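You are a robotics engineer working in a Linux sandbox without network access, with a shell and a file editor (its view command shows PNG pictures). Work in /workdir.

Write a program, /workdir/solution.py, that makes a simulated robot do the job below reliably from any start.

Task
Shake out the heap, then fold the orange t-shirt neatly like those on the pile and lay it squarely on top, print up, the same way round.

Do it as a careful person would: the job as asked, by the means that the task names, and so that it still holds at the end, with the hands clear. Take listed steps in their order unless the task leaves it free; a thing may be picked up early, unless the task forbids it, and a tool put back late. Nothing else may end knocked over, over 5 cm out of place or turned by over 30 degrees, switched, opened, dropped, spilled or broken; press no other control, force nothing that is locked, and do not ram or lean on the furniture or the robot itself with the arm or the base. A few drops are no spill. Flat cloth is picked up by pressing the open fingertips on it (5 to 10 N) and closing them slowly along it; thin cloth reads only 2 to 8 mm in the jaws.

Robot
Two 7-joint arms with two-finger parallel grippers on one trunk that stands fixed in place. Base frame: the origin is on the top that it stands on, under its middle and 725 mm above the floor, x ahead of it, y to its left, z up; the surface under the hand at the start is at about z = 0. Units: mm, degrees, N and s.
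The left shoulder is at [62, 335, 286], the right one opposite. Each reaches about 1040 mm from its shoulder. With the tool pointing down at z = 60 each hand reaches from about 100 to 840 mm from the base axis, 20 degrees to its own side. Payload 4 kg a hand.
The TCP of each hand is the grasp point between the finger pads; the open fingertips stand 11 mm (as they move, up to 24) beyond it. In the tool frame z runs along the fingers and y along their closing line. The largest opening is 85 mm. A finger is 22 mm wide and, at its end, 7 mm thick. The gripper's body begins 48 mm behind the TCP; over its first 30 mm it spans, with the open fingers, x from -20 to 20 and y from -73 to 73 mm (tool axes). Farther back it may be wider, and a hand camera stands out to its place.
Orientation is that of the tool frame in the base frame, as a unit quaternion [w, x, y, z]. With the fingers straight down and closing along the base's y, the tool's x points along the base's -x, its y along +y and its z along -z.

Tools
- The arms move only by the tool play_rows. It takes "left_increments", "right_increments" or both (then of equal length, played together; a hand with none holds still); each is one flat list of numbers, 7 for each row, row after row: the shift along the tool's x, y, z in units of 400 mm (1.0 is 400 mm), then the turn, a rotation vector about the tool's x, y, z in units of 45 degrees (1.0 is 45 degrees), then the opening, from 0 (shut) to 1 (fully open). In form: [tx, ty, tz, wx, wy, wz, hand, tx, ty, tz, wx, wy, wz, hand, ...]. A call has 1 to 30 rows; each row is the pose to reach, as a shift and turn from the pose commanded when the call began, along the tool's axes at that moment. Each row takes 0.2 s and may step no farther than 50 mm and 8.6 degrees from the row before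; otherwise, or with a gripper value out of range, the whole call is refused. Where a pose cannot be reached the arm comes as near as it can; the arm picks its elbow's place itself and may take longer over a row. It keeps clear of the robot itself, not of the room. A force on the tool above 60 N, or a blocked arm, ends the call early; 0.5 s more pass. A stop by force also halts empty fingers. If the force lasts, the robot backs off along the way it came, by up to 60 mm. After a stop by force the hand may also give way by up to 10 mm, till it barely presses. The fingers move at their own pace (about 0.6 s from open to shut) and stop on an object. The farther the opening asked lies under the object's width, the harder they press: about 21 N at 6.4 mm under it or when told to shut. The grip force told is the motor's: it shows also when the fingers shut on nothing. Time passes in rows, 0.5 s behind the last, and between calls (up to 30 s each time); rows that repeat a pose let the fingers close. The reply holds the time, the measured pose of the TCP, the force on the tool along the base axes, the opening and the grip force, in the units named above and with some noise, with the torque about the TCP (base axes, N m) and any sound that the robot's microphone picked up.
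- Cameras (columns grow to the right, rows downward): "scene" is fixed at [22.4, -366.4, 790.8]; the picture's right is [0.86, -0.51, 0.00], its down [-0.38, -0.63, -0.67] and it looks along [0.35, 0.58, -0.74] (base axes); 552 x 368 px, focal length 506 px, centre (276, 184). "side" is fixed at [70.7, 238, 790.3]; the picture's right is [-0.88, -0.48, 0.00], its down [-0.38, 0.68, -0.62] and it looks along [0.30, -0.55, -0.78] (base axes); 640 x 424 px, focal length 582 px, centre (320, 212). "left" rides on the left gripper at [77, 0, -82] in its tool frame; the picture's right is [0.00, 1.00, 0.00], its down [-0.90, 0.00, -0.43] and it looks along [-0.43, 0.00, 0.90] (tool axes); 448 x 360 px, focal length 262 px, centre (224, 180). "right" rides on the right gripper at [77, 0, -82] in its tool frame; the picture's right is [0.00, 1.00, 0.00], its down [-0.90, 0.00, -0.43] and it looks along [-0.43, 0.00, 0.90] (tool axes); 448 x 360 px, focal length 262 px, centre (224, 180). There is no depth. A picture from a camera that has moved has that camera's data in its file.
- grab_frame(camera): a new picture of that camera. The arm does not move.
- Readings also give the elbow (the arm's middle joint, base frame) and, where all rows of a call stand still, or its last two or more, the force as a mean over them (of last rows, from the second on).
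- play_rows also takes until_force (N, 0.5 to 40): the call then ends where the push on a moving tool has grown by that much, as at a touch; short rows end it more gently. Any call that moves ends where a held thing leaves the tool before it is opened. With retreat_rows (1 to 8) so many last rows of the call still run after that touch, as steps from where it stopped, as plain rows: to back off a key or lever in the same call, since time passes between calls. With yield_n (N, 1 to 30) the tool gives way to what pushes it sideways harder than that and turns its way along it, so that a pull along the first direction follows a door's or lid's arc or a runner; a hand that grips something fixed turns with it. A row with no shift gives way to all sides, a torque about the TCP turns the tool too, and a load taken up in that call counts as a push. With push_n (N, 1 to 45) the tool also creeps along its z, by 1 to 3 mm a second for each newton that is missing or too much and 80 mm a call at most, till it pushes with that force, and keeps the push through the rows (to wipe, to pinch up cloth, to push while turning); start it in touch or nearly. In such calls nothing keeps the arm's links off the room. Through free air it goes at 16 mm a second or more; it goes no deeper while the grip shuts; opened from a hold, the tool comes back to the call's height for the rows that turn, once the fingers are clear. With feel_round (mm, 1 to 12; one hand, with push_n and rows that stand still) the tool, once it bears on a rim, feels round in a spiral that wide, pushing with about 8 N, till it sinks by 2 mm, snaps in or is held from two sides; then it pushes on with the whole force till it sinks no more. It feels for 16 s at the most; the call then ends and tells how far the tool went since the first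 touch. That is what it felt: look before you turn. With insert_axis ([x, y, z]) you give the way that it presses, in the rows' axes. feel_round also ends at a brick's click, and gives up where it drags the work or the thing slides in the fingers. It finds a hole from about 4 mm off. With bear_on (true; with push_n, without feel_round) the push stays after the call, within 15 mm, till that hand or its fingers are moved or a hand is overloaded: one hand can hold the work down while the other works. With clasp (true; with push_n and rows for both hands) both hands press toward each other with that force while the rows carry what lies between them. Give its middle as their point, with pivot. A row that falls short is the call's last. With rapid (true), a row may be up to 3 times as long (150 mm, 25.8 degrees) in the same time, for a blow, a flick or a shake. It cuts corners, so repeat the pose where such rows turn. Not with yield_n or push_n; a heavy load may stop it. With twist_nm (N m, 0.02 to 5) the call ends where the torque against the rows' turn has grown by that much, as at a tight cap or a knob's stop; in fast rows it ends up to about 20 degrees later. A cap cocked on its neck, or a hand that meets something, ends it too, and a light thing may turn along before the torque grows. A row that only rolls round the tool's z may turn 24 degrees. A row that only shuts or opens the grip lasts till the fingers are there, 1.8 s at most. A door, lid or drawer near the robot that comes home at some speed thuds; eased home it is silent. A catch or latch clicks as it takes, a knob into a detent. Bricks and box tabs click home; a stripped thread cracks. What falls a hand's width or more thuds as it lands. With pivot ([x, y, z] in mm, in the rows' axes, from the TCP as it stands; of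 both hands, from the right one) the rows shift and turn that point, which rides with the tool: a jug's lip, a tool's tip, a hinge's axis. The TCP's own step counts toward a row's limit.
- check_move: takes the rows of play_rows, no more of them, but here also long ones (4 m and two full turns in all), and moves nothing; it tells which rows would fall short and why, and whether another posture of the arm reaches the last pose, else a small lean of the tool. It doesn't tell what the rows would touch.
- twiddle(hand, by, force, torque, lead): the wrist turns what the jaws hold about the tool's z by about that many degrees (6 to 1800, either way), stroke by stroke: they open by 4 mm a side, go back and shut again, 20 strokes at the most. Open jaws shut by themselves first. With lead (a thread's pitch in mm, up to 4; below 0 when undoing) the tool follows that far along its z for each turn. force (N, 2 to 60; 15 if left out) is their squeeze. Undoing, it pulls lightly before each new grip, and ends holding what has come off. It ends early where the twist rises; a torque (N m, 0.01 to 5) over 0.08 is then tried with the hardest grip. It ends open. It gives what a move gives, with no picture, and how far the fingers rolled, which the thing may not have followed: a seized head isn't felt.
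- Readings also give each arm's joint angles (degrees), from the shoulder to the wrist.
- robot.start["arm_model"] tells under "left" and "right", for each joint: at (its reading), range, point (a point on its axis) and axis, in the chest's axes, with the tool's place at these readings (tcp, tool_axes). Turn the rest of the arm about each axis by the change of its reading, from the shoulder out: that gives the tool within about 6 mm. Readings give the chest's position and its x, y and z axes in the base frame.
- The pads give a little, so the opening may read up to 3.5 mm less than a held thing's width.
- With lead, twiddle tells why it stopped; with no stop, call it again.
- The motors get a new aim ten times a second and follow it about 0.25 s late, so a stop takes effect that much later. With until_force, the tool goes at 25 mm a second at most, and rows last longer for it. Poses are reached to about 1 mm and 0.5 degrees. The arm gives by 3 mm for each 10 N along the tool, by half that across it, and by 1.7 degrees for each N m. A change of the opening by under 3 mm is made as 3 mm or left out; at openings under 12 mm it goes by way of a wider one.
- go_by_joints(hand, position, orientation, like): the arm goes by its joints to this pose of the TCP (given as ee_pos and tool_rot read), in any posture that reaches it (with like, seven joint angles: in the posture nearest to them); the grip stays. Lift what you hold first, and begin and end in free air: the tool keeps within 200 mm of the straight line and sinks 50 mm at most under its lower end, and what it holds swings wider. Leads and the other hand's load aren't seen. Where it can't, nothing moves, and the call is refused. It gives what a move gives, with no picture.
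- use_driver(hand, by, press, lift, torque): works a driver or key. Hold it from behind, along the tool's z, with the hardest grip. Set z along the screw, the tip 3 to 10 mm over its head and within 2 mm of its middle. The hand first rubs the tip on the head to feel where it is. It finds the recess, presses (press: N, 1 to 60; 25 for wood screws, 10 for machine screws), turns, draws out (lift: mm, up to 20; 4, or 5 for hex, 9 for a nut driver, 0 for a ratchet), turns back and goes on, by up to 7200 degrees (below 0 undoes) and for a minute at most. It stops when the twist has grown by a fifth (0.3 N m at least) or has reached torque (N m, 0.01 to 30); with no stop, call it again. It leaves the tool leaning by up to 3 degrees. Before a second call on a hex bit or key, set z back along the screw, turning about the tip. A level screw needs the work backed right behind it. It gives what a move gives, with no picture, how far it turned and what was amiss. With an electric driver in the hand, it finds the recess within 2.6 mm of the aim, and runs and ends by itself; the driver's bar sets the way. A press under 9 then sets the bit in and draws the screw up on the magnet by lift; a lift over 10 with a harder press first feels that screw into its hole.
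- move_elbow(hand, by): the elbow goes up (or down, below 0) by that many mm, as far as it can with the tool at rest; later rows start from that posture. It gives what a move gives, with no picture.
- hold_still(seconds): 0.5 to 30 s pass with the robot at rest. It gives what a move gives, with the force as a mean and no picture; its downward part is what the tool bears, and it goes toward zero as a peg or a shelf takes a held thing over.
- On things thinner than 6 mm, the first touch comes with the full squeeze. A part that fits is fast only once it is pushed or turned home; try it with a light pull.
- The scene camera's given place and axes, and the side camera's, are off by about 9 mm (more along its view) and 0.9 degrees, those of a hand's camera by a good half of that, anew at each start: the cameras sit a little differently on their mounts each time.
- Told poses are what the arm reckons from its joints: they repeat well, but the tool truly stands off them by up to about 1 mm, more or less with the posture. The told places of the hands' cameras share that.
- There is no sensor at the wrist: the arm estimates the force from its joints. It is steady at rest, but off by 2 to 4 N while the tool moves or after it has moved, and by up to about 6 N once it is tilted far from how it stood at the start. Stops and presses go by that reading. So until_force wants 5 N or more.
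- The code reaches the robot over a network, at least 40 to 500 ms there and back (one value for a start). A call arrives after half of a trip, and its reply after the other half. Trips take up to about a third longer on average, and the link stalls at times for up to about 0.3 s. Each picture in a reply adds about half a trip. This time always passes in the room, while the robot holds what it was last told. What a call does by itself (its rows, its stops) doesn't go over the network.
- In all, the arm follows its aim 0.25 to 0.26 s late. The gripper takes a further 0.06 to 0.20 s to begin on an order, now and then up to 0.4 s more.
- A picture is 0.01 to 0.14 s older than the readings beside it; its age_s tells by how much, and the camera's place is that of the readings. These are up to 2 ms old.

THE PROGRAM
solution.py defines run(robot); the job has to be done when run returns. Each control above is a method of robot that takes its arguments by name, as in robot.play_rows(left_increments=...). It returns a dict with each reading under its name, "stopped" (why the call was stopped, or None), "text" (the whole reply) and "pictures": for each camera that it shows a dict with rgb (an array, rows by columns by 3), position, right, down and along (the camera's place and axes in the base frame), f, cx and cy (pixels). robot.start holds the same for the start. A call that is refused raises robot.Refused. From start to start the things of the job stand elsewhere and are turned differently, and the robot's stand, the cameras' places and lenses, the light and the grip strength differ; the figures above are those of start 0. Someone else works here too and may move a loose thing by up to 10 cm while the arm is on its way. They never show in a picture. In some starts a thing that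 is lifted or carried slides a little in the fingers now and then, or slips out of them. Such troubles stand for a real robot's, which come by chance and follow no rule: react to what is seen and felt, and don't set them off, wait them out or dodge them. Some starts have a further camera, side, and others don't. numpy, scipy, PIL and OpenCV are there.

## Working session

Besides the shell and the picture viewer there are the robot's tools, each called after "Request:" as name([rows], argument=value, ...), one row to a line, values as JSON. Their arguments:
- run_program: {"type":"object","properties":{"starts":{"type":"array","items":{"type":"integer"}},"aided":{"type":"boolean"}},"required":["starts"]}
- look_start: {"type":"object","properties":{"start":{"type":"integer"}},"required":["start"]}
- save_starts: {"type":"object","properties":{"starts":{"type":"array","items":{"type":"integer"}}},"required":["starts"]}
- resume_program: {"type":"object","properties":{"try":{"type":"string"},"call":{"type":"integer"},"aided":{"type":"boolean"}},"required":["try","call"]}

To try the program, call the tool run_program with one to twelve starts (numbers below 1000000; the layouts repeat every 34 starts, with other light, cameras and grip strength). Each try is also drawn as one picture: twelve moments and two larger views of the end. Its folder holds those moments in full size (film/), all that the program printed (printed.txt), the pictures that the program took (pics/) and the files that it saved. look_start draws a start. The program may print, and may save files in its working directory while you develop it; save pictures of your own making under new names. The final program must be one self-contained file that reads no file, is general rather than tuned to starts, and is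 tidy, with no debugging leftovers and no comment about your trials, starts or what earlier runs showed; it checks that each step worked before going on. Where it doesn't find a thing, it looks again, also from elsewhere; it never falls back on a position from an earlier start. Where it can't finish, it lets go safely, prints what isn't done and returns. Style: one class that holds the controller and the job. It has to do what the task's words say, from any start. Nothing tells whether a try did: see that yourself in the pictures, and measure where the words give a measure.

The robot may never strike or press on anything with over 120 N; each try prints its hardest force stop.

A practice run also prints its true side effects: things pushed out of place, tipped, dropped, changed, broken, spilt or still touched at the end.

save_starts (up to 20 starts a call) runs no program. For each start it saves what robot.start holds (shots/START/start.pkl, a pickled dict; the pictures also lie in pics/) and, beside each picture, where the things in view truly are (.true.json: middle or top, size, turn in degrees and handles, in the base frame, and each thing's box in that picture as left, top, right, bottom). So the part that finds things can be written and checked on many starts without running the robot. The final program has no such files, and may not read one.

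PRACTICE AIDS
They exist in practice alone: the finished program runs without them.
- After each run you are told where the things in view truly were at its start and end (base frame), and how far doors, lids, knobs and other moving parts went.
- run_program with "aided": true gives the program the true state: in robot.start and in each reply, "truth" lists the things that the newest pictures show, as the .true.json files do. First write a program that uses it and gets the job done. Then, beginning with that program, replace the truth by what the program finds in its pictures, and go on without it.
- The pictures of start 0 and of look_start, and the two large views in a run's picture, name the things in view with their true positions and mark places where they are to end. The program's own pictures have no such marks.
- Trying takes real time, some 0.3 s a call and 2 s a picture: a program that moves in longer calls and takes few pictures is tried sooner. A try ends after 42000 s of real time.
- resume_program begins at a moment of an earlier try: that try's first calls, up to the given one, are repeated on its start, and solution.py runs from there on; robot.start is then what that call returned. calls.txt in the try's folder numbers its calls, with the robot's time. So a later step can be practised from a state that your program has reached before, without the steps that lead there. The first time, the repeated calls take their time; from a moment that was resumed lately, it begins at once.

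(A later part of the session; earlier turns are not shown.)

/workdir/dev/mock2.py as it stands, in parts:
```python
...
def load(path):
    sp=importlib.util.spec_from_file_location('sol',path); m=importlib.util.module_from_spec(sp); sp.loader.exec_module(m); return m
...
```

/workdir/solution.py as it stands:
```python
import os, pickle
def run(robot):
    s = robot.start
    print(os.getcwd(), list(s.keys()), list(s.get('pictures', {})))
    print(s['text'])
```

```bash
cd /workdir; sed -n 760,1060p dev/main.py; cat dev/wrap.py dev/variants.py dev/allmock.sh dev/mock2.py
```

```text
        for corner, side in zip(corners, (-1, 1)):
            skew, high = side * CARRY_SKEW, hang + 50
            x = corner[0] - inset * np.sin(np.radians(skew))
            pick = self.laid_out(fold, [self.edge_grip(corner, inset, CARRY_TIP, skew), (x, -0.72 * hang, 0.5 * hang, 0.7 * skew, 0.25),
                                        (x, -0.1 * hang, high + self.pile_top, 0, 0.6)])
            swing = [self.laid_out(frame, [(x, 0, high + self.pile_top, 0, 0.7 + 0.1 * k)]) for k, frame in enumerate(frames)]
            lay = self.laid_out(goal, [
                (x, -CARRY_DRAG, high - 15, 0, 1), (x, -CARRY_DRAG, hang + 5, 0, 1), (x, 0.42 * hang, 0.68 * hang, -0.5 * skew, 1.4),
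                (x, 0.8 * hang, 0.33 * hang, -skew, 1.85), (x, hang + OVERSHOOT, CARRY_LANDING, -skew, 2)])
            lay[:, 2] += self.pile_top
            paths.append(np.concatenate([pick, *swing, lay]))
        return paths

    # ---- where to fold

    def pattern(self):
        """Points round the flat shirt, in its own frame."""
        half = np.concatenate([np.linspace(a, b, 8, endpoint=False) for a, b in zip(PATTERN, PATTERN[1:])]) * self.pile_size
        return np.r_[half, half * [-1, 1]]

    def side_line(self, frame, side):
        return world(frame, (side * self.pile_size[0] / 2, 0)), frame[1] + 90 * side

    def folding_costs(self, frame):
        """Step by step, what it costs the arms to fold a shirt that lies on this frame and to stack it."""
        (hem, _), (sleeve, level), (_, length) = PATTERN[[1, 4, -1]] * self.pile_size
        width, shoulder = self.pile_size[0], 0.94 * length
        grips = np.array([(-1, 0), (1, 0)]) * (width / 2 - 11)
        fold = (world(frame, (0, length - self.pile_size[1])), frame[1] + 180)
        corners = grips + [0, length - self.pile_size[1] - shoulder]
        yield dear(self.share(self.carry_paths(fold, corners, self.pile_size[1], CARRY_INSET), CARRYING, True)[1])
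        folds = [[((side * x, y), (side * (width - x), y)) for x, y in ((hem, 25), (sleeve, level))] for side in (-1, 1)]
        for moves in folds + [zip(grips, grips + [0, shoulder])]:
            yield dear(self.share([self.fold_path(*world(frame, move), INSET, 5, 15, 2) for move in moves], FOLDING, True)[1])

    def choose_place(self, headings, outline, costs):
        """The frame on which this outline has room and the arms' costs (a generator for a frame) are least."""
        middle = outline.mean(0)

        def crowding(centres, heading):
            points = centres[:, None] + world((0, heading), outline - middle)
            room = np.minimum(lookup(self.space, points).min(1), -local(self.wall, points)[..., 1].max(1) - 20)
            return dear(over(8 - room) * 0.7) + 0.08 * over(45 - room) + 0.01 * norm(centres - [400, -40])

        def frame_at(centre, heading):
            return centre - world((0, heading), middle), heading

        def attempt(centre, heading):
            limit = tried[min(3, len(tried) - 1)][0] if len(tried) > 3 else np.inf
            total = crowding(centre[None], heading)[0]
            steps = costs(frame_at(centre, heading))
            while total < limit:
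                cost = next(steps, None)
                if cost is None:
                    tried.append((total, centre, heading))
                    tried.sort(key=lambda item: item[0])
                    return
                total += cost

        centres = np.array(list(product(range(160, 660, 15), range(-450, 400, 15))), float)
        seeds, tried = [], []
        for heading in headings:
            prior = crowding(centres, heading)
            for _ in range(3):
                k = prior.argmin()
                seeds.append((prior[k], centres[k], heading))
                prior[norm(centres - centres[k]) < 70] = np.inf
        seeds.sort(key=lambda seed: seed[0])
        for k in range(len(seeds) + 160):
            if k < len(seeds):
                attempt(*seeds[k][1:])
            else:
                _, centre, heading = tried[self.random.integers(4) if k % 2 else 0]
                attempt(centre + self.random.normal(0, 16, 2), heading + self.random.normal(0, 7))
            if tried[0][0] < 3 + 0.06 * k:
                break
        return frame_at(*tried[0][1:])

    # ---- handling the cloth

    def edge_is_there(self, hand, edge, inward, slack=28):
        chart = flatten(self.picture(hand), 6)
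        inner, outer = (edge + inward * depth + np.array(list(product((-3, 0, 3), repeat=2))) for depth in (18, -slack))
        bare = (lookup(chart, inner) == MAT) | (lookup(chart, inner) == WOOD) & ~lookup(self.mat, inner)
        covered = np.isin(lookup(chart, outer), (CLOTH, WOOD)) & lookup(self.mat, outer)
        return bare.mean() < 0.5 and covered.mean() < 0.5

    def pinch(self, plan, want, edges, slide=True, check=True):
        """Pinches the cloth at these edges (hand -> point, way in); tells whether all hands hold it, else they let go."""
        if want > CLEARANCE + 5:
            raise RuntimeError("the cloth lies out of the arms' reach")
        self.travel(plan)
        arrived = self.move({hand: plan[hand][1:2] for hand in edges})
        if arrived and (not check or all(self.edge_is_there(hand, *edges[hand], 28 if slide else 60) for hand in edges)):
            if self.move({hand: [drawn_back(plan[hand][2], by) for by in (22, 8, 0)] for hand in edges}):
                rows = {}
                for hand, (_, inward) in edges.items():
                    shut = np.array([0, 0, 0, 0.2, 0.4, 0.6, 0.8, 1, 1, 1])
                    rows[hand] = np.tile(self.pose(hand), (len(shut), 1))
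                    rows[hand][:, :2] += shut[:, None] * inward * (self.opening[hand] / 2 if slide else 4)
                    rows[hand][:, 6] *= (1 - shut) * (self.opening[hand] * (1 - shut) > 12)
                if self.play(rows, push_n=PRESS) and self.holds(edges):
                    return True
        self.let_go(edges)
        return False

    def let_go(self, hands):
        """Opens the fingers and draws the hands back and up."""
        ways = {}
        for hand in hands:
            here = np.r_[self.pose(hand)[:6], max(self.opening[hand], AJAR)]
            ways[hand] = [here, drawn_back(here, 40), drawn_back(here, 40) + RAISED]
        self.move(ways)

    def lay(self, ways, step=34):
        """Carries the cloth along these ways and lets it go; tells whether it stayed in the fingers."""
        for _ in range(3):
            if self.move(ways, step):
                break
            left = min(norm(way[:, :3] - self.pose(hand)[:3]).argmin() for hand, way in ways.items())
            ways = {hand: way[min(left + 1, len(way) - 1):] for hand, way in ways.items()}
        held = self.holds(ways)
        self.let_go(ways)
        return held

    def shake(self, heading):
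        swing = np.r_[45 * unit(heading), 20, 0, 0, 0, 0]
        beats = np.array([0, 1, 1, -1, -1, 1, 1, -1, -1, 0])[:, None]
        self.play({hand: self.pose(hand) + beats * swing for hand in HANDS}, rapid=True)

    # ---- the job

    def shake_out(self, attempt):
        """Lifts the cloth by its two farthest tips, shakes it and lays it out; tells whether it was shaken."""
        rim = cv2.convexHull(self.cloth.astype(np.float32))[:, 0].astype(float)
        ends = rim[list(np.unravel_index(norm(rim[:, None] - rim).argmax(), (len(rim),) * 2))]
        ends = ends[np.argsort(-ends[:, 1])]
        line = unit(bearing(ends[0] - ends[1]))
        tips = []
        for end, outward in zip(ends, (line, -line)):
            tip = self.cloth[((self.cloth - end) @ outward > -30) & (norm(self.cloth - end) < 55)].mean(0)
            tips.append(tip + outward * ((end - tip) @ outward))
        tips, inset = np.array(tips), CUFF_INSET + 5 * (attempt % 3)

        def costs(frame):
            yield dear(self.share(self.shake_paths(tips, inset, frame), HANGING, True)[1])
            edges = np.array([(-0.74, 0), (0.74, 0)]) * self.pile_size
            yield dear(self.share([path[:2] for path in self.relay_paths(frame, edges, INSET, frame, False)], HANGING, True)[1])

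        outline = self.pattern()[self.pattern()[:, 1] < 1.3 * self.pile_size[1]]
        frame = self.choose_place(range(105, 256, 15), outline, costs)
        _, want, plan, hands = self.share(self.shake_paths(tips, inset, frame), HANGING)
        if not self.pinch(plan, want, dict(zip(hands, zip(tips, (-line, line)))), slide=False, check=attempt < 3):
            self.see_shirt(self.cloth, 10)
            return False
        self.move({hand: way[3:5] for hand, way in plan.items()})
        self.move({hand: way[5:6] for hand, way in plan.items()}, step=12, until_force=7)
        held = self.holds(HANDS)
        for hand, way in plan.items():
            way[6:, :2] += self.pose(hand)[:2] - way[5, :2]
        self.shake(frame[1])
        self.lay({hand: way[6:-2] for hand, way in plan.items()})
        self.see_shirt(world(frame, outline))
        return held

    def relay(self, hem, half, flip, attempt):
        """Lifts the shirt by the corners of its hem and lays it flat, turned over if asked."""
        x, y = local(hem, self.cloth).T
        edges = np.array([(at, y[np.abs(x - at) < 11].min()) for at in (22 - half, half - 22)])
        inset = INSET + 2 + 4 * (attempt % 3)

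        def costs(frame):
            yield dear(self.share(self.relay_paths(hem, edges, inset, frame, flip), HANGING, True)[1])
            yield from self.folding_costs(frame)

        outline = self.pattern()
        outline = np.r_[outline, outline[outline[:, 1] > 1.6 * self.pile_size[1]] + [0, HEM_DRAG]]
        frame = self.choose_place(hem[1] + 180 * flip + np.arange(-120, 121, 15), outline, costs)
        _, want, plan, hands = self.share(self.relay_paths(hem, edges, inset, frame, flip), HANGING)
        if not self.pinch(plan, want, {hand: (world(hem, edge), unit(hem[1])) for hand, edge in zip(hands, edges)}, check=attempt < 5):
            self.see_shirt(self.cloth)
            return False
        self.move({hand: way[3:5] for hand, way in plan.items()})
        if HEM_SHAKE:
            self.shake(frame[1])
        self.lay({hand: way[5:-2] for hand, way in plan.items()})
        self.see_shirt(world(frame, self.pattern()))
        return True

    def spread(self):
        """Shakes the shirt out and lays it flat on its front; gives its frame and length."""
        self.see_shirt(self.cloth, 10)
        shaken = laid = False
        for attempt in range(7):
            hem = self.find_hem() if shaken else None
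            if hem is None:
                shaken, laid = self.shake_out(attempt) or shaken, False
                continue
            frame, length = self.align(hem[0])
            flat = laid and self.lies_flat(frame, length)
            if flat and not self.print_up:
                return frame, length
            laid = self.relay(*hem, self.print_up if laid else FLIP, attempt) or laid
        raise RuntimeError("the shirt doesn't come to lie flat")

    def overhang(self, line, bands):
        """In each band along a fold line, the farthest edge (x, y) of the cloth that is still behind it."""
        x, y = local(line, self.cloth).T
        edges = {}
        for k, (low, high) in enumerate(np.sort(bands)):
            band = (x > low) & (x < high)
            if band.any() and y[band].min() < -30:
                edges[k] = (x[band & (y < y[band].min() + 8)].mean(), y[band].min())
        return edges

    def turn_over(self, moves, tip, landing, attempt, skews=(0, 0)):
        """Carries edges (start, end, inset) of the cloth over, and looks at the result."""
        paths = [self.fold_path(start, end, inset + 4 * attempt, tip, landing, 6, skew) for (start, end, inset), skew in zip(moves, skews)]
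        _, want, plan, hands = self.share(paths, FOLDING)
        edges = {hand: (move[0], unit(path[0, 3])) for hand, move, path in zip(hands, moves, paths)}
        if self.pinch(plan, want, edges, check=attempt < 2):
            self.lay({hand: plan[hand][3:-2] for hand in hands})
        self.see_shirt(self.cloth, landing)

    def fold_side(self, line, bands):
        """Folds the cloth over a line, holding it in these bands, till nothing is left behind the line."""
        for attempt in range(4):
            edges = self.overhang(line, bands)
            if not edges:
                return
            moves = [(*world(line, [(x, y), (x, -y)]), (INSET, SLEEVE_INSET)[k]) for k, (x, y) in edges.items()]
            self.turn_over(moves, EDGE_TIP, 10, attempt)
        if self.overhang(line, bands):
            raise RuntimeError("a fold doesn't stay")

    def fold_up(self, frame):
        """Lays the corners of the hem on those of the shoulders."""
        back = (frame[0], frame[1] + 180)
        for attempt in range(4):
            if np.ptp(local(frame, self.cloth)[:, 1]) < 1.3 * self.pile_size[1]:
                return
            moves = zip(world(frame, self.corners(frame)), world(back, self.corners(back))[::-1], (HALF_INSET, HALF_INSET))
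            self.turn_over(list(moves), HALF_TIP, 20, attempt, (-HALF_SKEW, HALF_SKEW))
        raise RuntimeError("the last fold doesn't stay")

    def stack(self, frame):
        """Lays the folded shirt on the pile."""
        for attempt in range(3):
            self.study_pile(self.pile[0])
            back = (frame[0], frame[1] + 180)
            x, y = local(back, self.cloth).T
            fold = (world(back, (np.percentile(x, (3, 97)).mean(), np.percentile(y, 99))), back[1])
            corners = self.corners(fold)
            paths = self.carry_paths(fold, corners, np.percentile(y, 99) - y.min(), CARRY_INSET + 4 * attempt)
            _, want, plan, hands = self.share(paths, CARRYING)
            edges = {hand: (world(fold, corner), unit(path[0, 3])) for hand, corner, path in zip(hands, corners, paths)}
            if self.pinch(plan, want, edges, check=attempt < 2):
                if not self.lay({hand: plan[hand][3:-2] for hand in hands}):
                    raise RuntimeError("the folded shirt slipped out of the fingers")
                return
            self.see_shirt(self.cloth, 18)
        raise RuntimeError("the folded shirt can't be picked up")

    def inspect(self):
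        """Checks that the shirt lies print up within the pile's edges."""
        picture, = self.look_at({self.carrier(self.pile[0]): np.r_[self.pile[0], self.pile_top]}, 380)
        seen = self.printed_patch(picture, self.pile_top + 20, self.pile[0])
        if seen is None or np.percentile(self.off_pile(seen[0]), 99.8) > 25:
            raise RuntimeError("the shirt doesn't lie squarely on the pile")

    def work(self):
        self.survey()
        frame, length = self.spread()
        for side in (-1, 1):
            bands = side * np.array([(14, 36), (0.55 * length, 0.9 * length)])
            self.fold_side(self.side_line(frame, side), bands)
        frame, length = self.align(frame)
        self.fold_up(frame)
        self.stack(frame)
        self.inspect()

    def run(self):
        try:
            self.work()
        except (RuntimeError, self.robot.Refused) as trouble:
            print("Not done: the shirt isn't neatly on the pile, because", trouble)
            shut = [hand for hand in HANDS if self.opening[hand] < AJAR]
            if shut:
                self.let_go(shut)


def run(robot):
    ShirtFolder(robot).run()


# ======== DEV
import os, time, traceback, sys, pickle
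STATE = 'opening wall space mat sill things pile pile_size pile_top pile_print cloth print_up'.split()
VARIANTS = {}
exec(open('/workdir/dev/variants.py').read())
def run(robot):
    mock = hasattr(type(robot), 'mock')
    st = robot.mock if mock else int(os.getcwd().split('start')[1].split('_')[0])
    out = sys.stdout if mock else open('log.txt', 'w'); t0 = time.time()
    globals().update(VARIANTS.get(st, {})); globals().update(VARIANTS.get('all', {}))
    job = ShirtFolder(robot); truth = {}; calls = []
    class Spy:
        Refused = robot.Refused
        def __getattr__(self, name):
            def call(**k):
                r = getattr(robot, name)(**k); calls.append((name, k, {a: b for a, b in r.items() if a not in ('pictures', 'arm_model')})); return r
            return call
    if not mock: job.robot = Spy()
    def say(*a): print(f"[{time.time()-t0:4.0f} {job.now['time']:5.1f}]", *a, file=out, flush=True)
    say(st, VARIANTS.get(st))
    def R(x):
        if isinstance(x, dict): return {k: R(v) for k, v in x.items()}
        if isinstance(x, (tuple, list)): return [R(v) for v in x]
        if isinstance(x, np.ndarray): return np.round(x).astype(int).tolist() if x.size < 12 else '..'
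        return round(float(x)) if isinstance(x, (float, np.floating)) else x
    def spy(name, show):
        f = getattr(job, name)
        def g(*a, **k):
            r = f(*a, **k); s = show(r, *a, **k)
            if s is not None: say(name, s)
            return r
        setattr(job, name, g)
    grab = robot.grab_frame; shots = []
    def picture(hand):
        r = grab(camera=hand); shots.append(hand)
        for t in r.get('truth') or []:
            if t['name'] == 'orange t-shirt' or t['name'].startswith('folded') and t['centre'][2] > 28: truth[t['name'][0]] = t
        return r['pictures'][hand]
    job.picture = picture
    W = lambda: [job.now[h + '_grip_width'] for h in HANDS]
    def T():
        t = truth.get('o'); return '' if t is None else f"T own{R([c[:2] for c in t['own_corners']])} neck{R(t['neck'])} open{t['lies_open']} top{t['top_z']}"
    def note(r, rows, **k):
        l = [x[:150] for x in job.now['text'].split('\n') if 'stopped' in x or 'reach' in x or 'leant' in x or 'sound' in x.lower() or 'thud' in x]
        return l or None
    spy('play', note)
    spy('swing', lambda r, h, q: (h, r, R(np.abs(job.joints(h) - q).max())))
    spy('route', lambda r, e, d: None if len(r) < 3 and job.route_margin(r) > 16 else ([''.join(h[0] for h in l) for l in r], R(job.route_margin(r))))
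    spy('study_pile', lambda r, n: (R(job.pile), R(job.pile_size), R(job.pile_top), 'T', 'f' in truth and (truth['f']['centre'], truth['f']['yaw'] + 90)))
    spy('survey', lambda r: ('wall', R(job.wall[0] @ unit(job.wall[1])), R(job.wall[1])))
    spy('choose_place', lambda r, hd, o, c: (R(world(r, o.mean(0))), R(r[1]), 'room', R(lookup(job.space, world(r, o)).min()), R(list(c(r))), 'n', 0))
    def tilt(p, e): return f'l{p[4:6] @ e:.0f}p{abs(p[4:6] @ left_of(e)):.0f}'
    def shut():
        c = [c for c in calls[-2:] if 'push_n' in c[1]]
        return [(c[0][2][h + '_grip_width'], round(c[0][2][h + '_ee_pos'][2])) for h in HANDS] if c else None
    spy('pinch', lambda r, plan, want, edges, **k: (r, 'want', R(want), shut(), {h[0]: (R(e[0]), tilt(plan[h][2], e[1]), R(norm(plan[h][-3, 4:6]))) for h, e in edges.items()}, len(calls)))
    spy('corners', lambda r, f: R(r))
    spy('edge_is_there', lambda r, *a: None if r else a[0] + ' NO')
    spy('shake', lambda r, h: (W(), 'span', R(norm(job.pose('left')[:3] - job.pose('right')[:3]))))
    spy('lay', lambda r, *a, **k: None if r else 'LOST')
    def seen(r, *a):
        np.save(f'cloth{len(shots)}.npy', job.cloth.astype('f4')) if not mock else None
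        if not mock: pickle.dump({k: v for k, v in vars(job).items() if k in STATE}, open(f'state{len(calls)}.pkl', 'wb'))
        return f"#{len(shots)} c{len(calls)} area {len(job.cloth) * CELL ** 2 / 1000:.0f} print {job.print_up} " + T()
    spy('see_shirt', seen)
    spy('find_hem', lambda r: str(R(r)))
    spy('align', lambda r, f: R(r))
    spy('lies_flat', lambda r, *a: r)
    spy('overhang', lambda r, *a: R(r) or None)
    def charted(r, p):
        if not mock or os.environ.get('CHART'): cv2.imwrite(f'space{st}.png', np.clip(128 + job.space * 2, 0, 255).astype('u1')[::-1, ::-1])
    spy('chart_table', charted)
    extra(job, say, spy, truth, R, T)
    try:
        job.run()
    except Exception:
        say(traceback.format_exc()[-900:]); print('crash')
    if not mock: pickle.dump(calls, open('calls.pkl', 'wb'))
    say('end', T(), truth.get('o', {}).get('corners'))
def extra(job, say, spy, truth, R, T):
    if hasattr(type(job.robot), 'mock'):
        from why import why
        p = job.pinch
        def pinch(plan, want, *a, **k):
            if want > 6: say('why', why(job, plan))
            return p(plan, want, *a, **k)
        job.pinch = pinch
#!/bin/bash
# runs the mock on the given layouts (default all), two at a time
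mkdir -p /tmp/m; L=${@:-$(seq 0 33)}
echo $L | tr ' ' '\n' | OMP_NUM_THREADS=1 OPENBLAS_NUM_THREADS=1 xargs -P2 -I{} sh -c 'python3 /workdir/dev/mock2.py {} > /tmp/m/{}.log 2>&1'
for s in $L; do echo -n "$s: "; grep -E "choose_place|pinch|why|Not done|Error|route|False, " /tmp/m/$s.log | sed -E "s/^\[[^]]*\] //; s/pinch \(True, 'want', ([0-9]+).*/w\1/; s/choose_place \((.*), 'n', .*/(\1)/; s/'//g; s/, /,/g; s/route \((.*)\)/R\1/" | tr '\n' ' '; tail -1 /tmp/m/$s.log | cut -c1-12; done
# kinematic mock with drawn pictures and a toy shirt
import sys,os,pickle,json,glob,importlib.util; sys.path.insert(0,'/workdir/dev')
from mock import *
from main import GRID,CELL,world,local,PATTERN,unit as U,bearing,norm
def load(path):
    sp=importlib.util.spec_from_file_location('sol',path); m=importlib.util.module_from_spec(sp); sp.loader.exec_module(m); return m
PILES={21:((-20,-600),0),23:((-60,-500),0)}
if os.path.exists('/workdir/dev/piles.json'): PILES.update({int(k):v for k,v in json.load(open('/workdir/dev/piles.json')).items()})
class Mock2(Mock):
    mock=0
    def __init__(s,st):
        super().__init__(st); s.a,s.n,s.tt,s.wd,s.re=table(st); T=s.start['truth']
        p=[x for x in T if x['name'].startswith('folded') and x['centre'][2]>28]
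        s.pile=(np.array(p[0]['centre'][:2]),p[0]['yaw']+90) if p else (np.array(PILES[st%34][0],float),PILES[st%34][1])
        h=[x for x in T if x['name'].startswith('orange')][0]; c=np.array(h['centre'][:2]); ax=bearing(np.array(h['own_corners'][2][:2])-c)
        s.shirt=[world((c,ax),[(0,132),(30,110),(85,30),(80,-50),(25,-95),(5,-120),(-20,-90),(-85,-40),(-80,40),(-25,105)])]; s.book=None; s.stage=0; s.held={}; s.z=8
    def tips(s): 
        out={}
        for h in HANDS: p,R,_,_=s.arm[h].fk(s.q[h]); out[h]=p+24*R[:,2]
        return out
    def play_rows(s,**k):
        before=s.tips(); w0=dict(s.w); r=super().play_rows(**k); now=s.tips()
        if len(s.held)==2 and now['left'][2]>300: s.high=(now['left']+now['right'])[:2]/2
        for h in HANDS:
            if w0[h]>1 and s.w[h]<1: s.held[h]=now[h][:2]
        if s.held and all(s.w[h]>1 for h in s.held):
            rel={h:before[h][:2] for h in s.held}; s.stage+=1; box=lambda x0,x1,y0,y1:[(x0,y0),(x1,y0),(x1,y1),(x0,y1)]
            if s.stage<=2:
                hd=bearing(rel['left']-rel['right'])+90; mid=(rel['left']+rel['right'])/2
                if (U(hd)@(s.high-mid)>0)!=(s.stage==2): hd+=180
                if s.stage==1: s.f=(mid-U(hd)*345,hd); s.shirt=[world(s.f,box(-160,160,80,350)),world(s.f,[(-230,345),(230,345),(160,290),(-160,290)])]; s.book=world(s.f,box(-55,55,300,345))
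                else: s.f=(mid-U(hd)*26,hd); H=PATTERN*[189,229]; s.shirt=[world(s.f,np.r_[H,H[::-1]*[-1,1]])]; s.book=None
            elif s.stage<=4:
                P=local(s.f,s.shirt[0]); side=np.sign(local(s.f,next(iter(s.held.values())))[0]); P[:,0]=side*np.minimum(side*P[:,0],95); s.shirt=[world(s.f,P)]
            elif s.stage==5: P=local(s.f,s.shirt[0]); P[:,1]=np.maximum(P[:,1],200); s.shirt=[world(s.f,P)]; s.z=18
            else: s.shirt=[]
            s.held={}
        return r
    def grab_frame(s,camera):
        p,R,_,_=s.arm[camera].fk(s.q[camera]); pic=dict(position=p+R@[77,0,-82],right=R@[0,1,0],down=R@[-.903,0,-.43],along=R@[-.43,0,.903],f=262,cx=224,cy=180)
        im=np.full((360,448,3),(215,212,210),np.uint8)
        def poly(P,z,col):
            P=np.concatenate([np.linspace(a,b,12) for a,b in zip(P,np.roll(P,-1,0))]); d=np.c_[P,np.full(len(P),z)]-pic['position']; w=np.maximum(d@pic['along'],15)
            cv2.fillPoly(im,[np.round(np.c_[d@pic['right']/w*262+223.5,d@pic['down']/w*262+179.5]*8).astype(np.int32)],col,shift=3)
        TB=lambda d0,d1,v0,v1:np.array([s.n*(s.wd-d)+s.tt*(s.re+v) for d,v in ((d0,v0),(d0,v1),(d1,v1),(d1,v0))]); box=lambda x0,x1,y0,y1:[(x0,y0),(x1,y0),(x1,y1),(x0,y1)]
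        poly(TB(0,800,0,1600),0,(190,155,105)); poly(TB(200,790,10,1590),0,(95,125,100)); poly(TB(200,370,70,305),10,(190,190,200))
        for c,r in (((60,330),55),((60,-330),55),((-15,0),60)): poly(np.array(c)+r*U(np.arange(0,360,30)),0,(220,220,220))
        poly(world(s.pile,box(-110,110,-130,140)),6,(190,155,105))
        for P in s.shirt: poly(P,s.z,(215,120,55))
        if s.book is not None: poly(s.book,s.z,(240,240,240))
        poly(world(s.pile,box(-95,95,-115,115)),48,(215,120,55)); poly(world(s.pile,box(-55,55,-58,8)),48,(240,240,240))
        F=np.array([(0,300),(85,240),(105,215),(135,215),(135,270),(90,330),(90,360),(0,360)]); cv2.fillPoly(im,[F],(50,50,50)); cv2.fillPoly(im,[F*[-1,1]+[448,0]],(50,50,50))
        pic['rgb']=im; r=s.reply(); r['pictures']={camera:pic}; return r
if __name__=='__main__':
    os.makedirs('/tmp/m',exist_ok=True); os.chdir('/tmp/m')
    for st in map(int,sys.argv[1:]): load('/workdir/solution.py').run(Mock2(st))
```

```bash
cd /workdir; cat dev/main.py dev/wrap.py > solution.py; time dev/allmock.sh 0 4 6 5 13 3; cat /tmp/m/0.log | cut -c1-260
```

```text
Still running in the background as job /tmp/bash_jobs.1000/85e7035d99e3 (pid 6220).
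```

```bash
cd /workdir; cat /tmp/m/0.log | cut -c1-260; echo; cat /tmp/m/4.log | cut -c1-260; ls -la /tmp/m/*.log | tail -40; ps aux | grep mock2 | head
```

```text
[   0   0.0] 0 None
[   0   3.0] swing ('left', True, 0)
[   0   6.0] swing ('right', True, 0)
[   1  10.8] study_pile ([[345, -415], 61], [200, 241], 49, 'T', False)
[   1  10.8] survey ('wall', 499, 45)
[   1  16.1] swing ('right', True, 0)
[   1  16.1] see_shirt #6 c0 area 28 print False 
[   2  16.1] choose_place ([265, 0], 165, 'room', 51, [0, 0], 'n', 0)
[   5  23.4] swing ('right', True, 0)
[   5  28.5] pinch (True, 'want', 0, None, {'l': ([195, 30], 'l3p0', 26), 'r': ([440, -11], 'l-7p1', 20)}, 0)
[   5  38.2] shake ([4, 4], 'span', 423)
[   5  49.9] swing ('left', True, 0)
[   5  52.9] swing ('right', True, 0)
[   6  52.9] see_shirt #10 c0 area 87 print False 
[   6  52.9] find_hem [[[429, -43], 166], 161]
[   6  52.9] align [[[427, -46], 164], 274]
[ 211  52.9] choose_place ([291, 9], 411, 'room', 2, [2, 103, 5, 0, 8], 'n', 0)
[ 214  58.8] swing ('right', True, 0)
[ 214  63.9] pinch (True, 'want', 0, None, {'r': ([394, -178], 'l-3p0', 23), 'l': ([466, 91], 'l-3p2', 24)}, 0)
[ 214  85.0] swing ('left', True, 0)
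[ 214  88.0] swing ('right', True, 0)
[ 214  88.0] see_shirt #14 c0 area 144 print False 
[ 214  88.0] find_hem [[[90, -233], 50], 162]
[ 214  88.0] align [[[90, -232], 50], 430]
[ 214  88.0] lies_flat True
[ 214  88.0] overhang {0: [-25, -61], 1: [-293, -108]}
[ 216  88.0] route (['l', 'l', 'r'], 24)
[ 216 100.7] swing ('left', True, 0)
[ 216 105.8] pinch (True, 'want', 0, None, {'l': ([-17, -109], 'l-3p0', 14), 'r': ([121, 126], 'l-3p6', 30)}, 0)
[ 216 119.8] swing ('right', True, 0)
[ 216 119.8] see_shirt #18 c0 area 111 print False 
[ 216 119.8] overhang {0: [24, -64], 1: [300, -101]}
[ 218 128.5] swing ('left', True, 0)
[ 218 131.5] swing ('right', True, 0)
[ 218 136.6] pinch (True, 'want', 0, None, {'r': ([230, -319], 'l-3p20', 39), 'l': ([437, -133], 'l-3p0', 23)}, 0)
[ 218 147.9] swing ('left', True, 0)
[ 218 150.9] swing ('right', True, 0)
[ 218 150.9] see_shirt #22 c0 area 81 print False 
[ 218 150.9] align [[[93, -233], 51], 428]
[ 218 150.9] corners [[-84, -3], [84, -3]]
[ 218 150.9] corners [[-76, -407], [78, -398]]
[ 224 150.9] why r:baser2@2/11=17 r:joint3@2/11=9 r:miss6
[ 224 153.9] swing ('right', True, 0)
[ 224 156.9] swing ('left', True, 0)
[ 224 162.9] pinch (True, 'want', 13, None, {'l': ([27, -182], 'l-8p0', 5), 'r': ([157, -289], 'l-7p35', 23)}, 0)
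[ 224 172.0] see_shirt #26 c0 area 42 print False 
[ 224 178.9] swing ('right', True, 0)
[ 225 180.2] study_pile ([[345, -415], 61], [201, 240], 48, 'T', False)
[ 225 180.2] corners [[-76, -206], [79, -203]]
[ 234 180.2] why l:wall13@2/15=11 l:joint3@2/15=10 l:wrist0@7/15=16 l:miss6 r:joint3@11/15=20 r:miss11 r:jump59 apart@0.8=14
[ 234 189.7] swing ('left', True, 0)
[ 234 190.8] edge_is_there left NO
[ 234 192.3] pinch (False, 'want', 12, None, {'r': ([409, 32], 'l-18p24', 26), 'l': ([287, 128], 'l-17p13', 40)}, 0)
[ 234 199.6] swing ('left', True, 0)
[ 234 202.6] swing ('right', True, 0)
[ 234 202.6] see_shirt #32 c0 area 43 print False 
[ 234 209.3] swing ('right', True, 0)
[ 234 210.6] study_pile ([[345, -415], 61], [202, 241], 47, 'T', False)
[ 234 210.6] corners [[-77, -206], [78, -202]]
[ 252 210.6] why r:miss24 r:jump60 apart@0.8=-20
Not done: the shirt isn't neatly on the pile, because the cloth lies out of the arms' reach
[ 252 210.6] end  None

[   0   0.0] 4 None
[   0  10.6] swing ('left', True, 0)
[   0  13.6] swing ('right', True, 0)
[   1  20.3] swing ('right', True, 0)
[   1  21.6] study_pile ([[458, -536], 15], [201, 241], 48, 'T', False)
[   1  21.6] survey ('wall', 549, 45)
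[   1  23.7] see_shirt #6 c0 area 29 print False 
[   2  23.7] choose_place ([400, -45], 150, 'room', 87, [0, 0], 'n', 0)
[   6  31.3] pinch (True, 'want', 0, None, {'l': ([357, -113], 'l-0p2', 22), 'r': ([591, -199], 'l-9p1', 23)}, 0)
[   6  41.2] shake ([4, 4], 'span', 429)
[   6  53.5] swing ('right', True, 0)
[   6  53.5] see_shirt #10 c0 area 87 print False 
[   6  53.5] find_hem [[[546, -130], 150], 161]
[   6  53.5] align [[[546, -129], 151], 273]
[  50  53.5] choose_place ([297, -148], 225, 'room', 43, [0, 2604, 0, 0, 0], 'n', 0)
[  53  61.2] swing ('left', True, 0)
[  53  64.2] swing ('right', True, 0)
[  54  69.3] pinch (True, 'want', 0, None, {'r': ([478, -251], 'l-3p4', 14), 'l': ([618, -10], 'l-3p7', 11)}, 0)
[  54  83.6] swing ('right', True, 0)
[  54  86.6] swing ('left', True, 0)
[  54  87.5] see_shirt #14 c0 area 144 print False 
[  54  87.5] find_hem [[[518, 75], 226], 162]
[  54  87.5] align [[[517, 75], 226], 431]
[  54  87.5] lies_flat True
[  54  87.5] overhang {0: [-25, -62], 1: [-298, -101]}
[  56  95.2] swing ('left', True, 0)
[  56 100.3] pinch (True, 'want', 0, None, {'l': ([615, -57], 'l-3p0', 21), 'r': ([453, -280], 'l-3p0', 29)}, 0)
[  56 107.5] swing ('right', True, 0)
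[  56 110.5] swing ('left', True, 0)
[  56 111.4] see_shirt #18 c0 area 111 print False 
[  56 111.4] overhang {0: [25, -59], 1: [295, -106]}
[  58 121.6] swing ('right', True, 0)
[  58 126.7] pinch (True, 'want', 0, None, {'l': ([386, 168], 'l-3p2', 29), 'r': ([163, 8], 'l-3p1', 31)}, 0)
[  58 136.4] swing ('left', True, 0)
[  58 139.4] swing ('right', True, 0)
[  58 139.4] see_shirt #22 c0 area 81 print False 
[  58 139.4] align [[[516, 74], 225], 428]
[  58 139.4] corners [[-82, -3], [84, -2]]
[  58 139.4] corners [[-78, -405], [79, -400]]
[  62 146.7] swing ('left', True, 0)
[  62 149.7] swing ('right', True, 0)
[  62 154.8] pinch (True, 'want', 0, None, {'r': ([577, 18], 'l-8p22', 47), 'l': ([458, 134], 'l-8p19', 30)}, 0)
[  62 168.3] swing ('left', True, 0)
[  62 171.3] swing ('right', True, 0)
[  62 171.3] see_shirt #26 c0 area 42 print False 
[  62 177.8] swing ('left', True, 0)
[  62 179.1] study_pile ([[458, -536], 15], [200, 240], 48, 'T', False)
[  62 179.1] corners [[-77, -206], [77, -207]]
[  63 184.8] swing ('left', True, 0)
[  63 187.8] swing ('right', True, 0)
[  63 188.9] edge_is_there right NO
[  63 190.4] pinch (False, 'want', 0, None, {'l': ([177, -159], 'l-15p3', 62), 'r': ([286, -268], 'l-17p23', 27)}, 0)
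[  63 196.5] swing ('left', True, 0)
[  63 199.5] swing ('right', True, 0)
[  63 199.5] see_shirt #32 c0 area 43 print False 
[  63 205.6] swing ('left', True, 0)
[  63 206.9] study_pile ([[458, -536], 15], [199, 240], 48, 'T', False)
[  63 206.9] corners [[-78, -207], [79, -205]]
[  64 212.4] swing ('left', True, 0)
[  64 213.5] edge_is_there right NO
[  64 215.0] pinch (False, 'want', 1, None, {'l': ([176, -158], 'l-17p0', 61), 'r': ([288, -268], 'l-17p26', 45)}, 0)
[  65 221.3] swing ('left', True, 0)
[  65 221.3] see_shirt #38 c0 area 43 print False 
[  65 227.4] swing ('left', True, 0)
[  65 230.4] swing ('right', True, 0)
[  65 231.7] study_pile ([[457, -536], 15], [200, 240], 49, 'T', False)
[  65 231.7] corners [[-78, -207], [77, -207]]
[  67 237.2] swing ('left', True, 0)
[  67 242.3] pinch (True, 'want', 0, None, {'l': ([176, -158], 'l-17p4', 62), 'r': ([286, -268], 'l-17p22', 43)}, 0)
[  67 257.2] swing ('right', True, 0)
[  67 260.2] swing ('left', True, 0)
[  67 261.1] end  None
-rw-r--r-- 1 agent agent 3297 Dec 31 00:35 /tmp/m/0.log
-rw-r--r-- 1 agent agent 2509 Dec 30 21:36 /tmp/m/1.log
-rw-r--r-- 1 agent agent 2384 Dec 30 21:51 /tmp/m/10.log
-rw-r--r-- 1 agent agent 2551 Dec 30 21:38 /tmp/m/11.log
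-rw-r--r-- 1 agent agent 2161 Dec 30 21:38 /tmp/m/12.log
-rw-r--r-- 1 agent agent 3847 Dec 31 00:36 /tmp/m/13.log
-rw-r--r-- 1 agent agent  521 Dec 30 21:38 /tmp/m/14.log
-rw-r--r-- 1 agent agent 2656 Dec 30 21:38 /tmp/m/15.log
-rw-r--r-- 1 agent agent  555 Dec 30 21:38 /tmp/m/16.log
-rw-r--r-- 1 agent agent 2494 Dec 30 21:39 /tmp/m/17.log
-rw-r--r-- 1 agent agent  557 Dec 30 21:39 /tmp/m/18.log
-rw-r--r-- 1 agent agent  558 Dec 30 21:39 /tmp/m/19.log
-rw-r--r-- 1 agent agent  556 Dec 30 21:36 /tmp/m/2.log
-rw-r--r-- 1 agent agent  595 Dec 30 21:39 /tmp/m/20.log
-rw-r--r-- 1 agent agent 2719 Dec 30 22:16 /tmp/m/21.log
-rw-r--r-- 1 agent agent 2706 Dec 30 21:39 /tmp/m/22.log
-rw-r--r-- 1 agent agent 2861 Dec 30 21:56 /tmp/m/23.log
-rw-r--r-- 1 agent agent  519 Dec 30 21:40 /tmp/m/24.log
-rw-r--r-- 1 agent agent  482 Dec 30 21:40 /tmp/m/25.log
-rw-r--r-- 1 agent agent  482 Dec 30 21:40 /tmp/m/26.log
-rw-r--r-- 1 agent agent  520 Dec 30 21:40 /tmp/m/27.log
-rw-r--r-- 1 agent agent  482 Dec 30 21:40 /tmp/m/28.log
-rw-r--r-- 1 agent agent  556 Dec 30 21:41 /tmp/m/29.log
-rw-r--r-- 1 agent agent 2704 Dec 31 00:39 /tmp/m/3.log
-rw-r--r-- 1 agent agent  482 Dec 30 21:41 /tmp/m/30.log
-rw-r--r-- 1 agent agent 2469 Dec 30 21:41 /tmp/m/31.log
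-rw-r--r-- 1 agent agent  521 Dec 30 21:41 /tmp/m/32.log
-rw-r--r-- 1 agent agent 2503 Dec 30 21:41 /tmp/m/33.log
-rw-r--r-- 1 agent agent 3717 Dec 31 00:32 /tmp/m/4.log
-rw-r--r-- 1 agent agent 1800 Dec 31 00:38 /tmp/m/5.log
-rw-r--r-- 1 agent agent 3651 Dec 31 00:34 /tmp/m/6.log
-rw-r--r-- 1 agent agent 1737 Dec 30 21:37 /tmp/m/7.log
-rw-r--r-- 1 agent agent  482 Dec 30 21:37 /tmp/m/8.log
-rw-r--r-- 1 agent agent 2636 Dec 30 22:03 /tmp/m/9.log
agent     6227  0.0  0.0   3660  2408 ?        S    00:31   0:00 xargs -P2 -I{} sh -c python3 /workdir/dev/mock2.py {} > /tmp/m/{}.log 2>&1
agent     6237  0.0  0.1   5260  4180 ?        S    00:34   0:00 sh -c python3 /workdir/dev/mock2.py 5 > /tmp/m/5.log 2>&1
agent     6268  0.0  0.0   4320  2684 ?        S    00:41   0:00 grep mock2
```

```bash
cd /workdir; kill -- -$(cat /tmp/bash_jobs.1000/85e7035d99e3/pid) 2>/dev/null; cat dev/stages.py dev/pick.py; ls runs | grep ^009; for s in 4 9 19 32; do grep -E "see_shirt" runs/009_start$s/log.txt | cut -c1-60 | head -4; done; python3 - <<'E'
import pickle,numpy as np
for s in range(34):
    st=pickle.load(open(f'/workdir/shots/{s}/start.pkl','rb'))
    import json,glob
    T=[]
    for f in glob.glob(f'/workdir/shots/{s}/pics/*.true.json'):
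        j=json.load(open(f)); T+= j if isinstance(j,list) else j.get('things',[])
    h=[x for x in T if x['name'].startswith('orange')][0]; p=[x for x in T if x['name'].startswith('folded') and x['centre'][2]>28]
    c=np.array(h['centre'][:2]); oc=np.array(h['own_corners'])[:,:2]
    d=oc[2]-oc[3]
    print(s,c.round(),'axis',round(np.degrees(np.arctan2(d[1],d[0]))),p and (p[0]['centre'][:2],round(p[0]['yaw']+90)))
E
```

```text
# stages.py out batch starts... : one row per start, a tile for every look at the shirt (turned to the shirt's frame where known)
import sys,re,glob,os,json,cv2,numpy as np
sys.path.insert(0,'/workdir/dev')
from mos import load,ortho
out,batch=sys.argv[1:3]; rows=[]; RES=float(os.environ.get('RES',2.6)); SKIP=int(os.environ.get('SKIP',1))
for st in sys.argv[3:]:
    d=f'/workdir/runs/{batch}_start{st}'; log=open(d+'/log.txt').read().split('\n')
    fs=[f for f in sorted(glob.glob(d+'/pics/*_left.png')+glob.glob(d+'/pics/*_right.png')) if not os.path.basename(f).startswith('000')]
    ims=[]
    for l in log:
        m=re.search(r'see_shirt #(\d+).*own(\[\[.*?\]\]) neck(\[.*?\])',l)
        if m:
            k=int(m[1]); c=np.load(f'{d}/cloth{k}.npy'); own=np.array(json.loads(m[2])); neck=np.array(json.loads(m[3]))[:2]
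            v=own[1]-own[0]; hd=np.degrees(np.arctan2(v[1],v[0]))
            u=neck-own[:2].mean(0)
            if np.linalg.norm(u)>200: hd=last=np.degrees(np.arctan2(u[1],u[0]))
            elif ims and 'last' in dir(): hd=last
            else: hd=last=0
            im=ortho([load(f) for f in fs[k-2:k]],(c.min(0)+c.max(0))/2,hd,520,520,RES,8); cv2.putText(im,f'{st}#{k}',(3,14),0,.45,(0,255,255),1); ims.append(im)
    ims=ims[SKIP:]
    m=[re.search(r"study_pile \(\[\[(.*?), (.*?)\], (.*?)\]",l) for l in log]; m=[x for x in m if x]
    if len(m)>1:
        im=ortho([load(fs[-1])],(float(m[-1][1]),float(m[-1][2])),float(m[-1][3]),520,520,RES,65); ims.append(im)
    rows.append(ims)
n=min(max(map(len,rows)),int(os.environ.get('N',9))); z=np.zeros_like(rows[0][0]); R=[]
for r in rows:
    for i in range(0,len(r),n): R.append(np.hstack((r[i:i+n]+[z]*n)[:n]))
cv2.imwrite(out,np.vstack(R)[...,::-1],[cv2.IMWRITE_JPEG_QUALITY,90])
# pick.py out cols W H res batch st#k ... : ortho tiles of given looks, turned to the last aligned frame
import sys,re,glob,os,json,cv2,numpy as np
sys.path.insert(0,'/workdir/dev')
from mos import load,ortho
out,cols=sys.argv[1],int(sys.argv[2]); W,H,res=map(float,sys.argv[3:6]); ims=[]
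for a in sys.argv[7:]:
    st,ks=a.split('#'); d=f'/workdir/runs/{sys.argv[6]}_start{st}'; log=open(d+'/log.txt').read()
    fs=[f for f in sorted(glob.glob(d+'/pics/*_left.png')+glob.glob(d+'/pics/*_right.png')) if not os.path.basename(f).startswith('000')]
    for k in map(int,ks.split(',')):
        c=np.load(f'{d}/cloth{k}.npy'); i=log.index(f'see_shirt #{k} '); j=log.find('pinch',i); hd=re.findall(r'align \[\[\[.*?\], (-?\d+)\]',log[:j if j>0 else None])
        im=ortho([load(f) for f in fs[k-2:k]],(c.min(0)+c.max(0))/2,float(hd[-1]) if hd else 0,W,H,res,12); cv2.putText(im,f'{st}#{k}',(3,14),0,.45,(0,255,255),1); ims.append(im)
while len(ims)%cols: ims.append(np.zeros_like(ims[0]))
cv2.imwrite(out,np.vstack([np.hstack(ims[i:i+cols]) for i in range(0,len(ims),cols)])[...,::-1],[cv2.IMWRITE_JPEG_QUALITY,90])
009_start0
009_start10
009_start14
009_start19
009_start21
009_start3
009_start32
009_start4
009_start5
009_start6
009_start8
009_start9
[  83  22.3] see_shirt #6 area 33 print False T own[[414, -2
[1881  60.9] see_shirt #10 area 90 print False T own[[590, -
[1932  77.1] see_shirt #14 area 89 print False T own[[590, -
[2357 111.5] see_shirt #18 area 138 print False T own[[334, 
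[  73  18.0] see_shirt #6 area 32 print False T own[[355, -1
[1979  78.1] see_shirt #10 area 104 print False T own[[331, 
[2676 127.5] see_shirt #14 area 147 print True T own[[575, -
[3272 168.4] see_shirt #18 area 131 print False T own[[229, 
[  87  27.0] see_shirt #6 area 30 print False T own[[297, -9
[2300  81.2] see_shirt #10 area 96 print False T own[[427, -
[2754 122.0] see_shirt #14 area 134 print True T own[[341, 2
[3077 175.7] see_shirt #18 area 131 print True T own[[334, 2
[  90  23.8] see_shirt #6 area 32 print False T own[[229, -4
[2049  73.7] see_shirt #10 area 96 print False T own[[262, -
[2640 142.6] see_shirt #14 area 144 print True T own[[6, -13
[3234 198.3] see_shirt #18 area 140 print False T own[[298, 
0 [312.  15.] axis -6 ([345.0, -415.0], 61)
1 [ 447. -297.] axis -57 ([151.0, -534.0], -4)
2 [347.  11.] axis -7 ([342.0, -412.0], 48)
3 [ 412. -300.] axis -68 ([109.0, -512.0], -2)
4 [ 469. -149.] axis -16 ([458.0, -536.0], 15)
5 [463.  46.] axis -81 ([222.0, -163.0], -2)
6 [ 468. -173.] axis -38 ([550.0, -541.0], 44)
7 [490.  60.] axis -36 ([219.0, -165.0], 3)
8 [366. -97.] axis -25 ([381.0, -508.0], 57)
9 [ 382. -112.] axis 8 ([325.0, -566.0], 24)
10 [396.  70.] axis -7 ([397.0, -362.0], 48)
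11 [432.   7.] axis 9 ([366.0, -450.0], 71)
12 [460. -55.] axis -34 ([453.0, -484.0], 58)
13 [ 502. -340.] axis -49 ([204.0, -618.0], -1)
14 [380.  -4.] axis -12 ([312.0, -442.0], 53)
15 [ 433. -343.] axis -46 ([164.0, -629.0], 19)
16 [395.  53.] axis -18 ([382.0, -428.0], 51)
17 [553. -94.] axis -12 ([451.0, -524.0], 68)
18 [404. -52.] axis -12 ([372.0, -420.0], 36)
19 [340. -31.] axis -6 ([301.0, -414.0], 40)
20 [430.  25.] axis -21 ([411.0, -425.0], 66)
21 [ 281. -370.] axis -47 []
22 [ 375. -278.] axis -77 ([164.0, -572.0], -2)
23 [ 182. -216.] axis -44 []
24 [362. -20.] axis -32 ([309.0, -433.0], 48)
25 [415. -12.] axis 4 ([316.0, -458.0], 67)
26 [462. -28.] axis 2 ([359.0, -436.0], 58)
27 [417. -73.] axis -1 ([381.0, -443.0], 69)
28 [425.  36.] axis 9 ([342.0, -410.0], 55)
29 [373.  57.] axis -25 ([373.0, -421.0], 47)
30 [468. -51.] axis 1 ([434.0, -431.0], 64)
31 [388. -47.] axis -24 ([409.0, -448.0], 17)
32 [263.  31.] axis 2 ([349.0, -381.0], 49)
33 [489. -24.] axis -37 ([391.0, -408.0], 31)
```

```bash
cd /workdir; python3 dev/pick.py /tmp/a.jpg 6 540 480 2.0 009 0#10 4#10 6#10 8#10 10#10 14#10 3#10 5#10 21#10 9#10 19#10 32#10; python3 dev/pick.py /tmp/b.jpg 6 360 360 1.4 009 0#6 4#6 6#6 8#6 10#6 14#6 3#6 5#6 21#6 9#6 19#6 32#6
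```

```text
Traceback (most recent call last):
  File "/workdir/dev/pick.py", line 10, in <module>
    c=np.load(f'{d}/cloth{k}.npy'); i=log.index(f'see_shirt #{k} '); j=log.find('pinch',i); hd=re.findall(r'align \[\[\[.*?\], (-?\d+)\]',log[:j if j>0 else None])
FileNotFoundError: [Errno 2] No such file or directory: '/workdir/runs/009_start0/cloth10.npy'
Traceback (most recent call last):
  File "/workdir/dev/pick.py", line 10, in <module>
    c=np.load(f'{d}/cloth{k}.npy'); i=log.index(f'see_shirt #{k} '); j=log.find('pinch',i); hd=re.findall(r'align \[\[\[.*?\], (-?\d+)\]',log[:j if j>0 else None])
FileNotFoundError: [Errno 2] No such file or directory: '/workdir/runs/009_start6/cloth6.npy'
```

View /tmp/a.jpg

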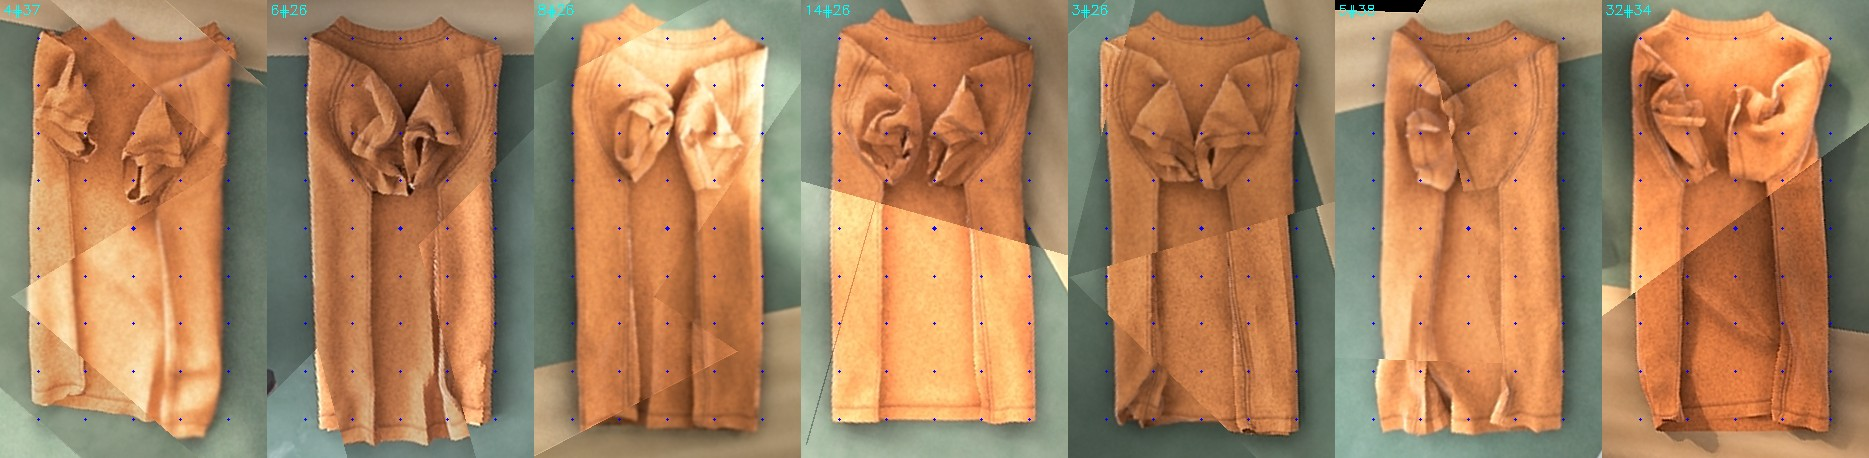

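View /tmp/b.jpg

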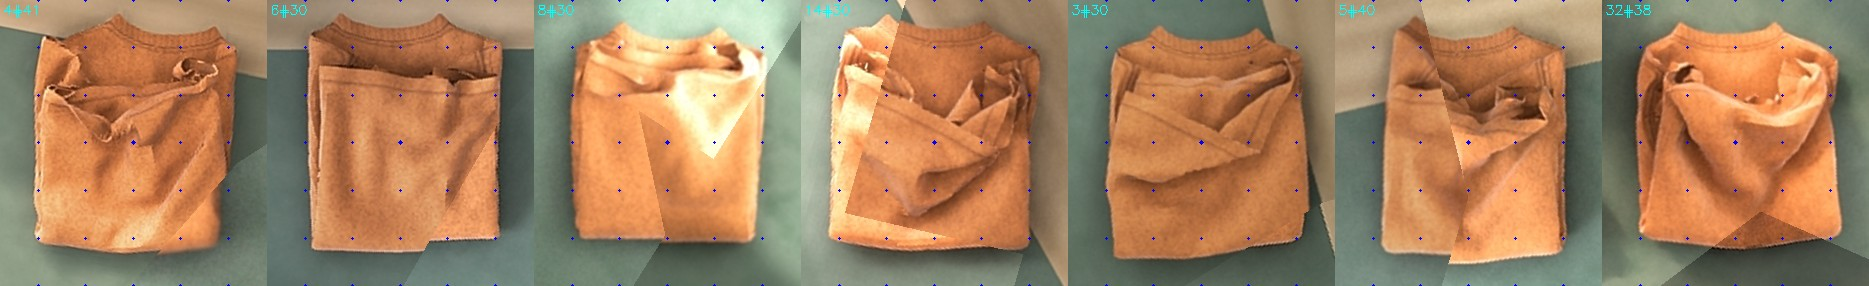

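```bash
cd /workdir; A=""; B=""; for s in 0 4 6 8 10 14 3 5 21 9 19 32; do k=($(grep -oE "see_shirt #[0-9]+" runs/009_start$s/log.txt | cut -d'#' -f2)); j=$(awk '/shake/{f=1} f&&/see_shirt/{print;exit}' runs/009_start$s/log.txt | grep -oE "#[0-9]+" | tr -d '#'); A="$A $s#$j"; B="$B $s#${k[0]}"; done; python3 dev/pick.py /tmp/a.jpg 6 540 440 2.0 009 $A; python3 dev/pick.py /tmp/b.jpg 6 340 340 1.4 009 $B
```

```text
(no output)
```

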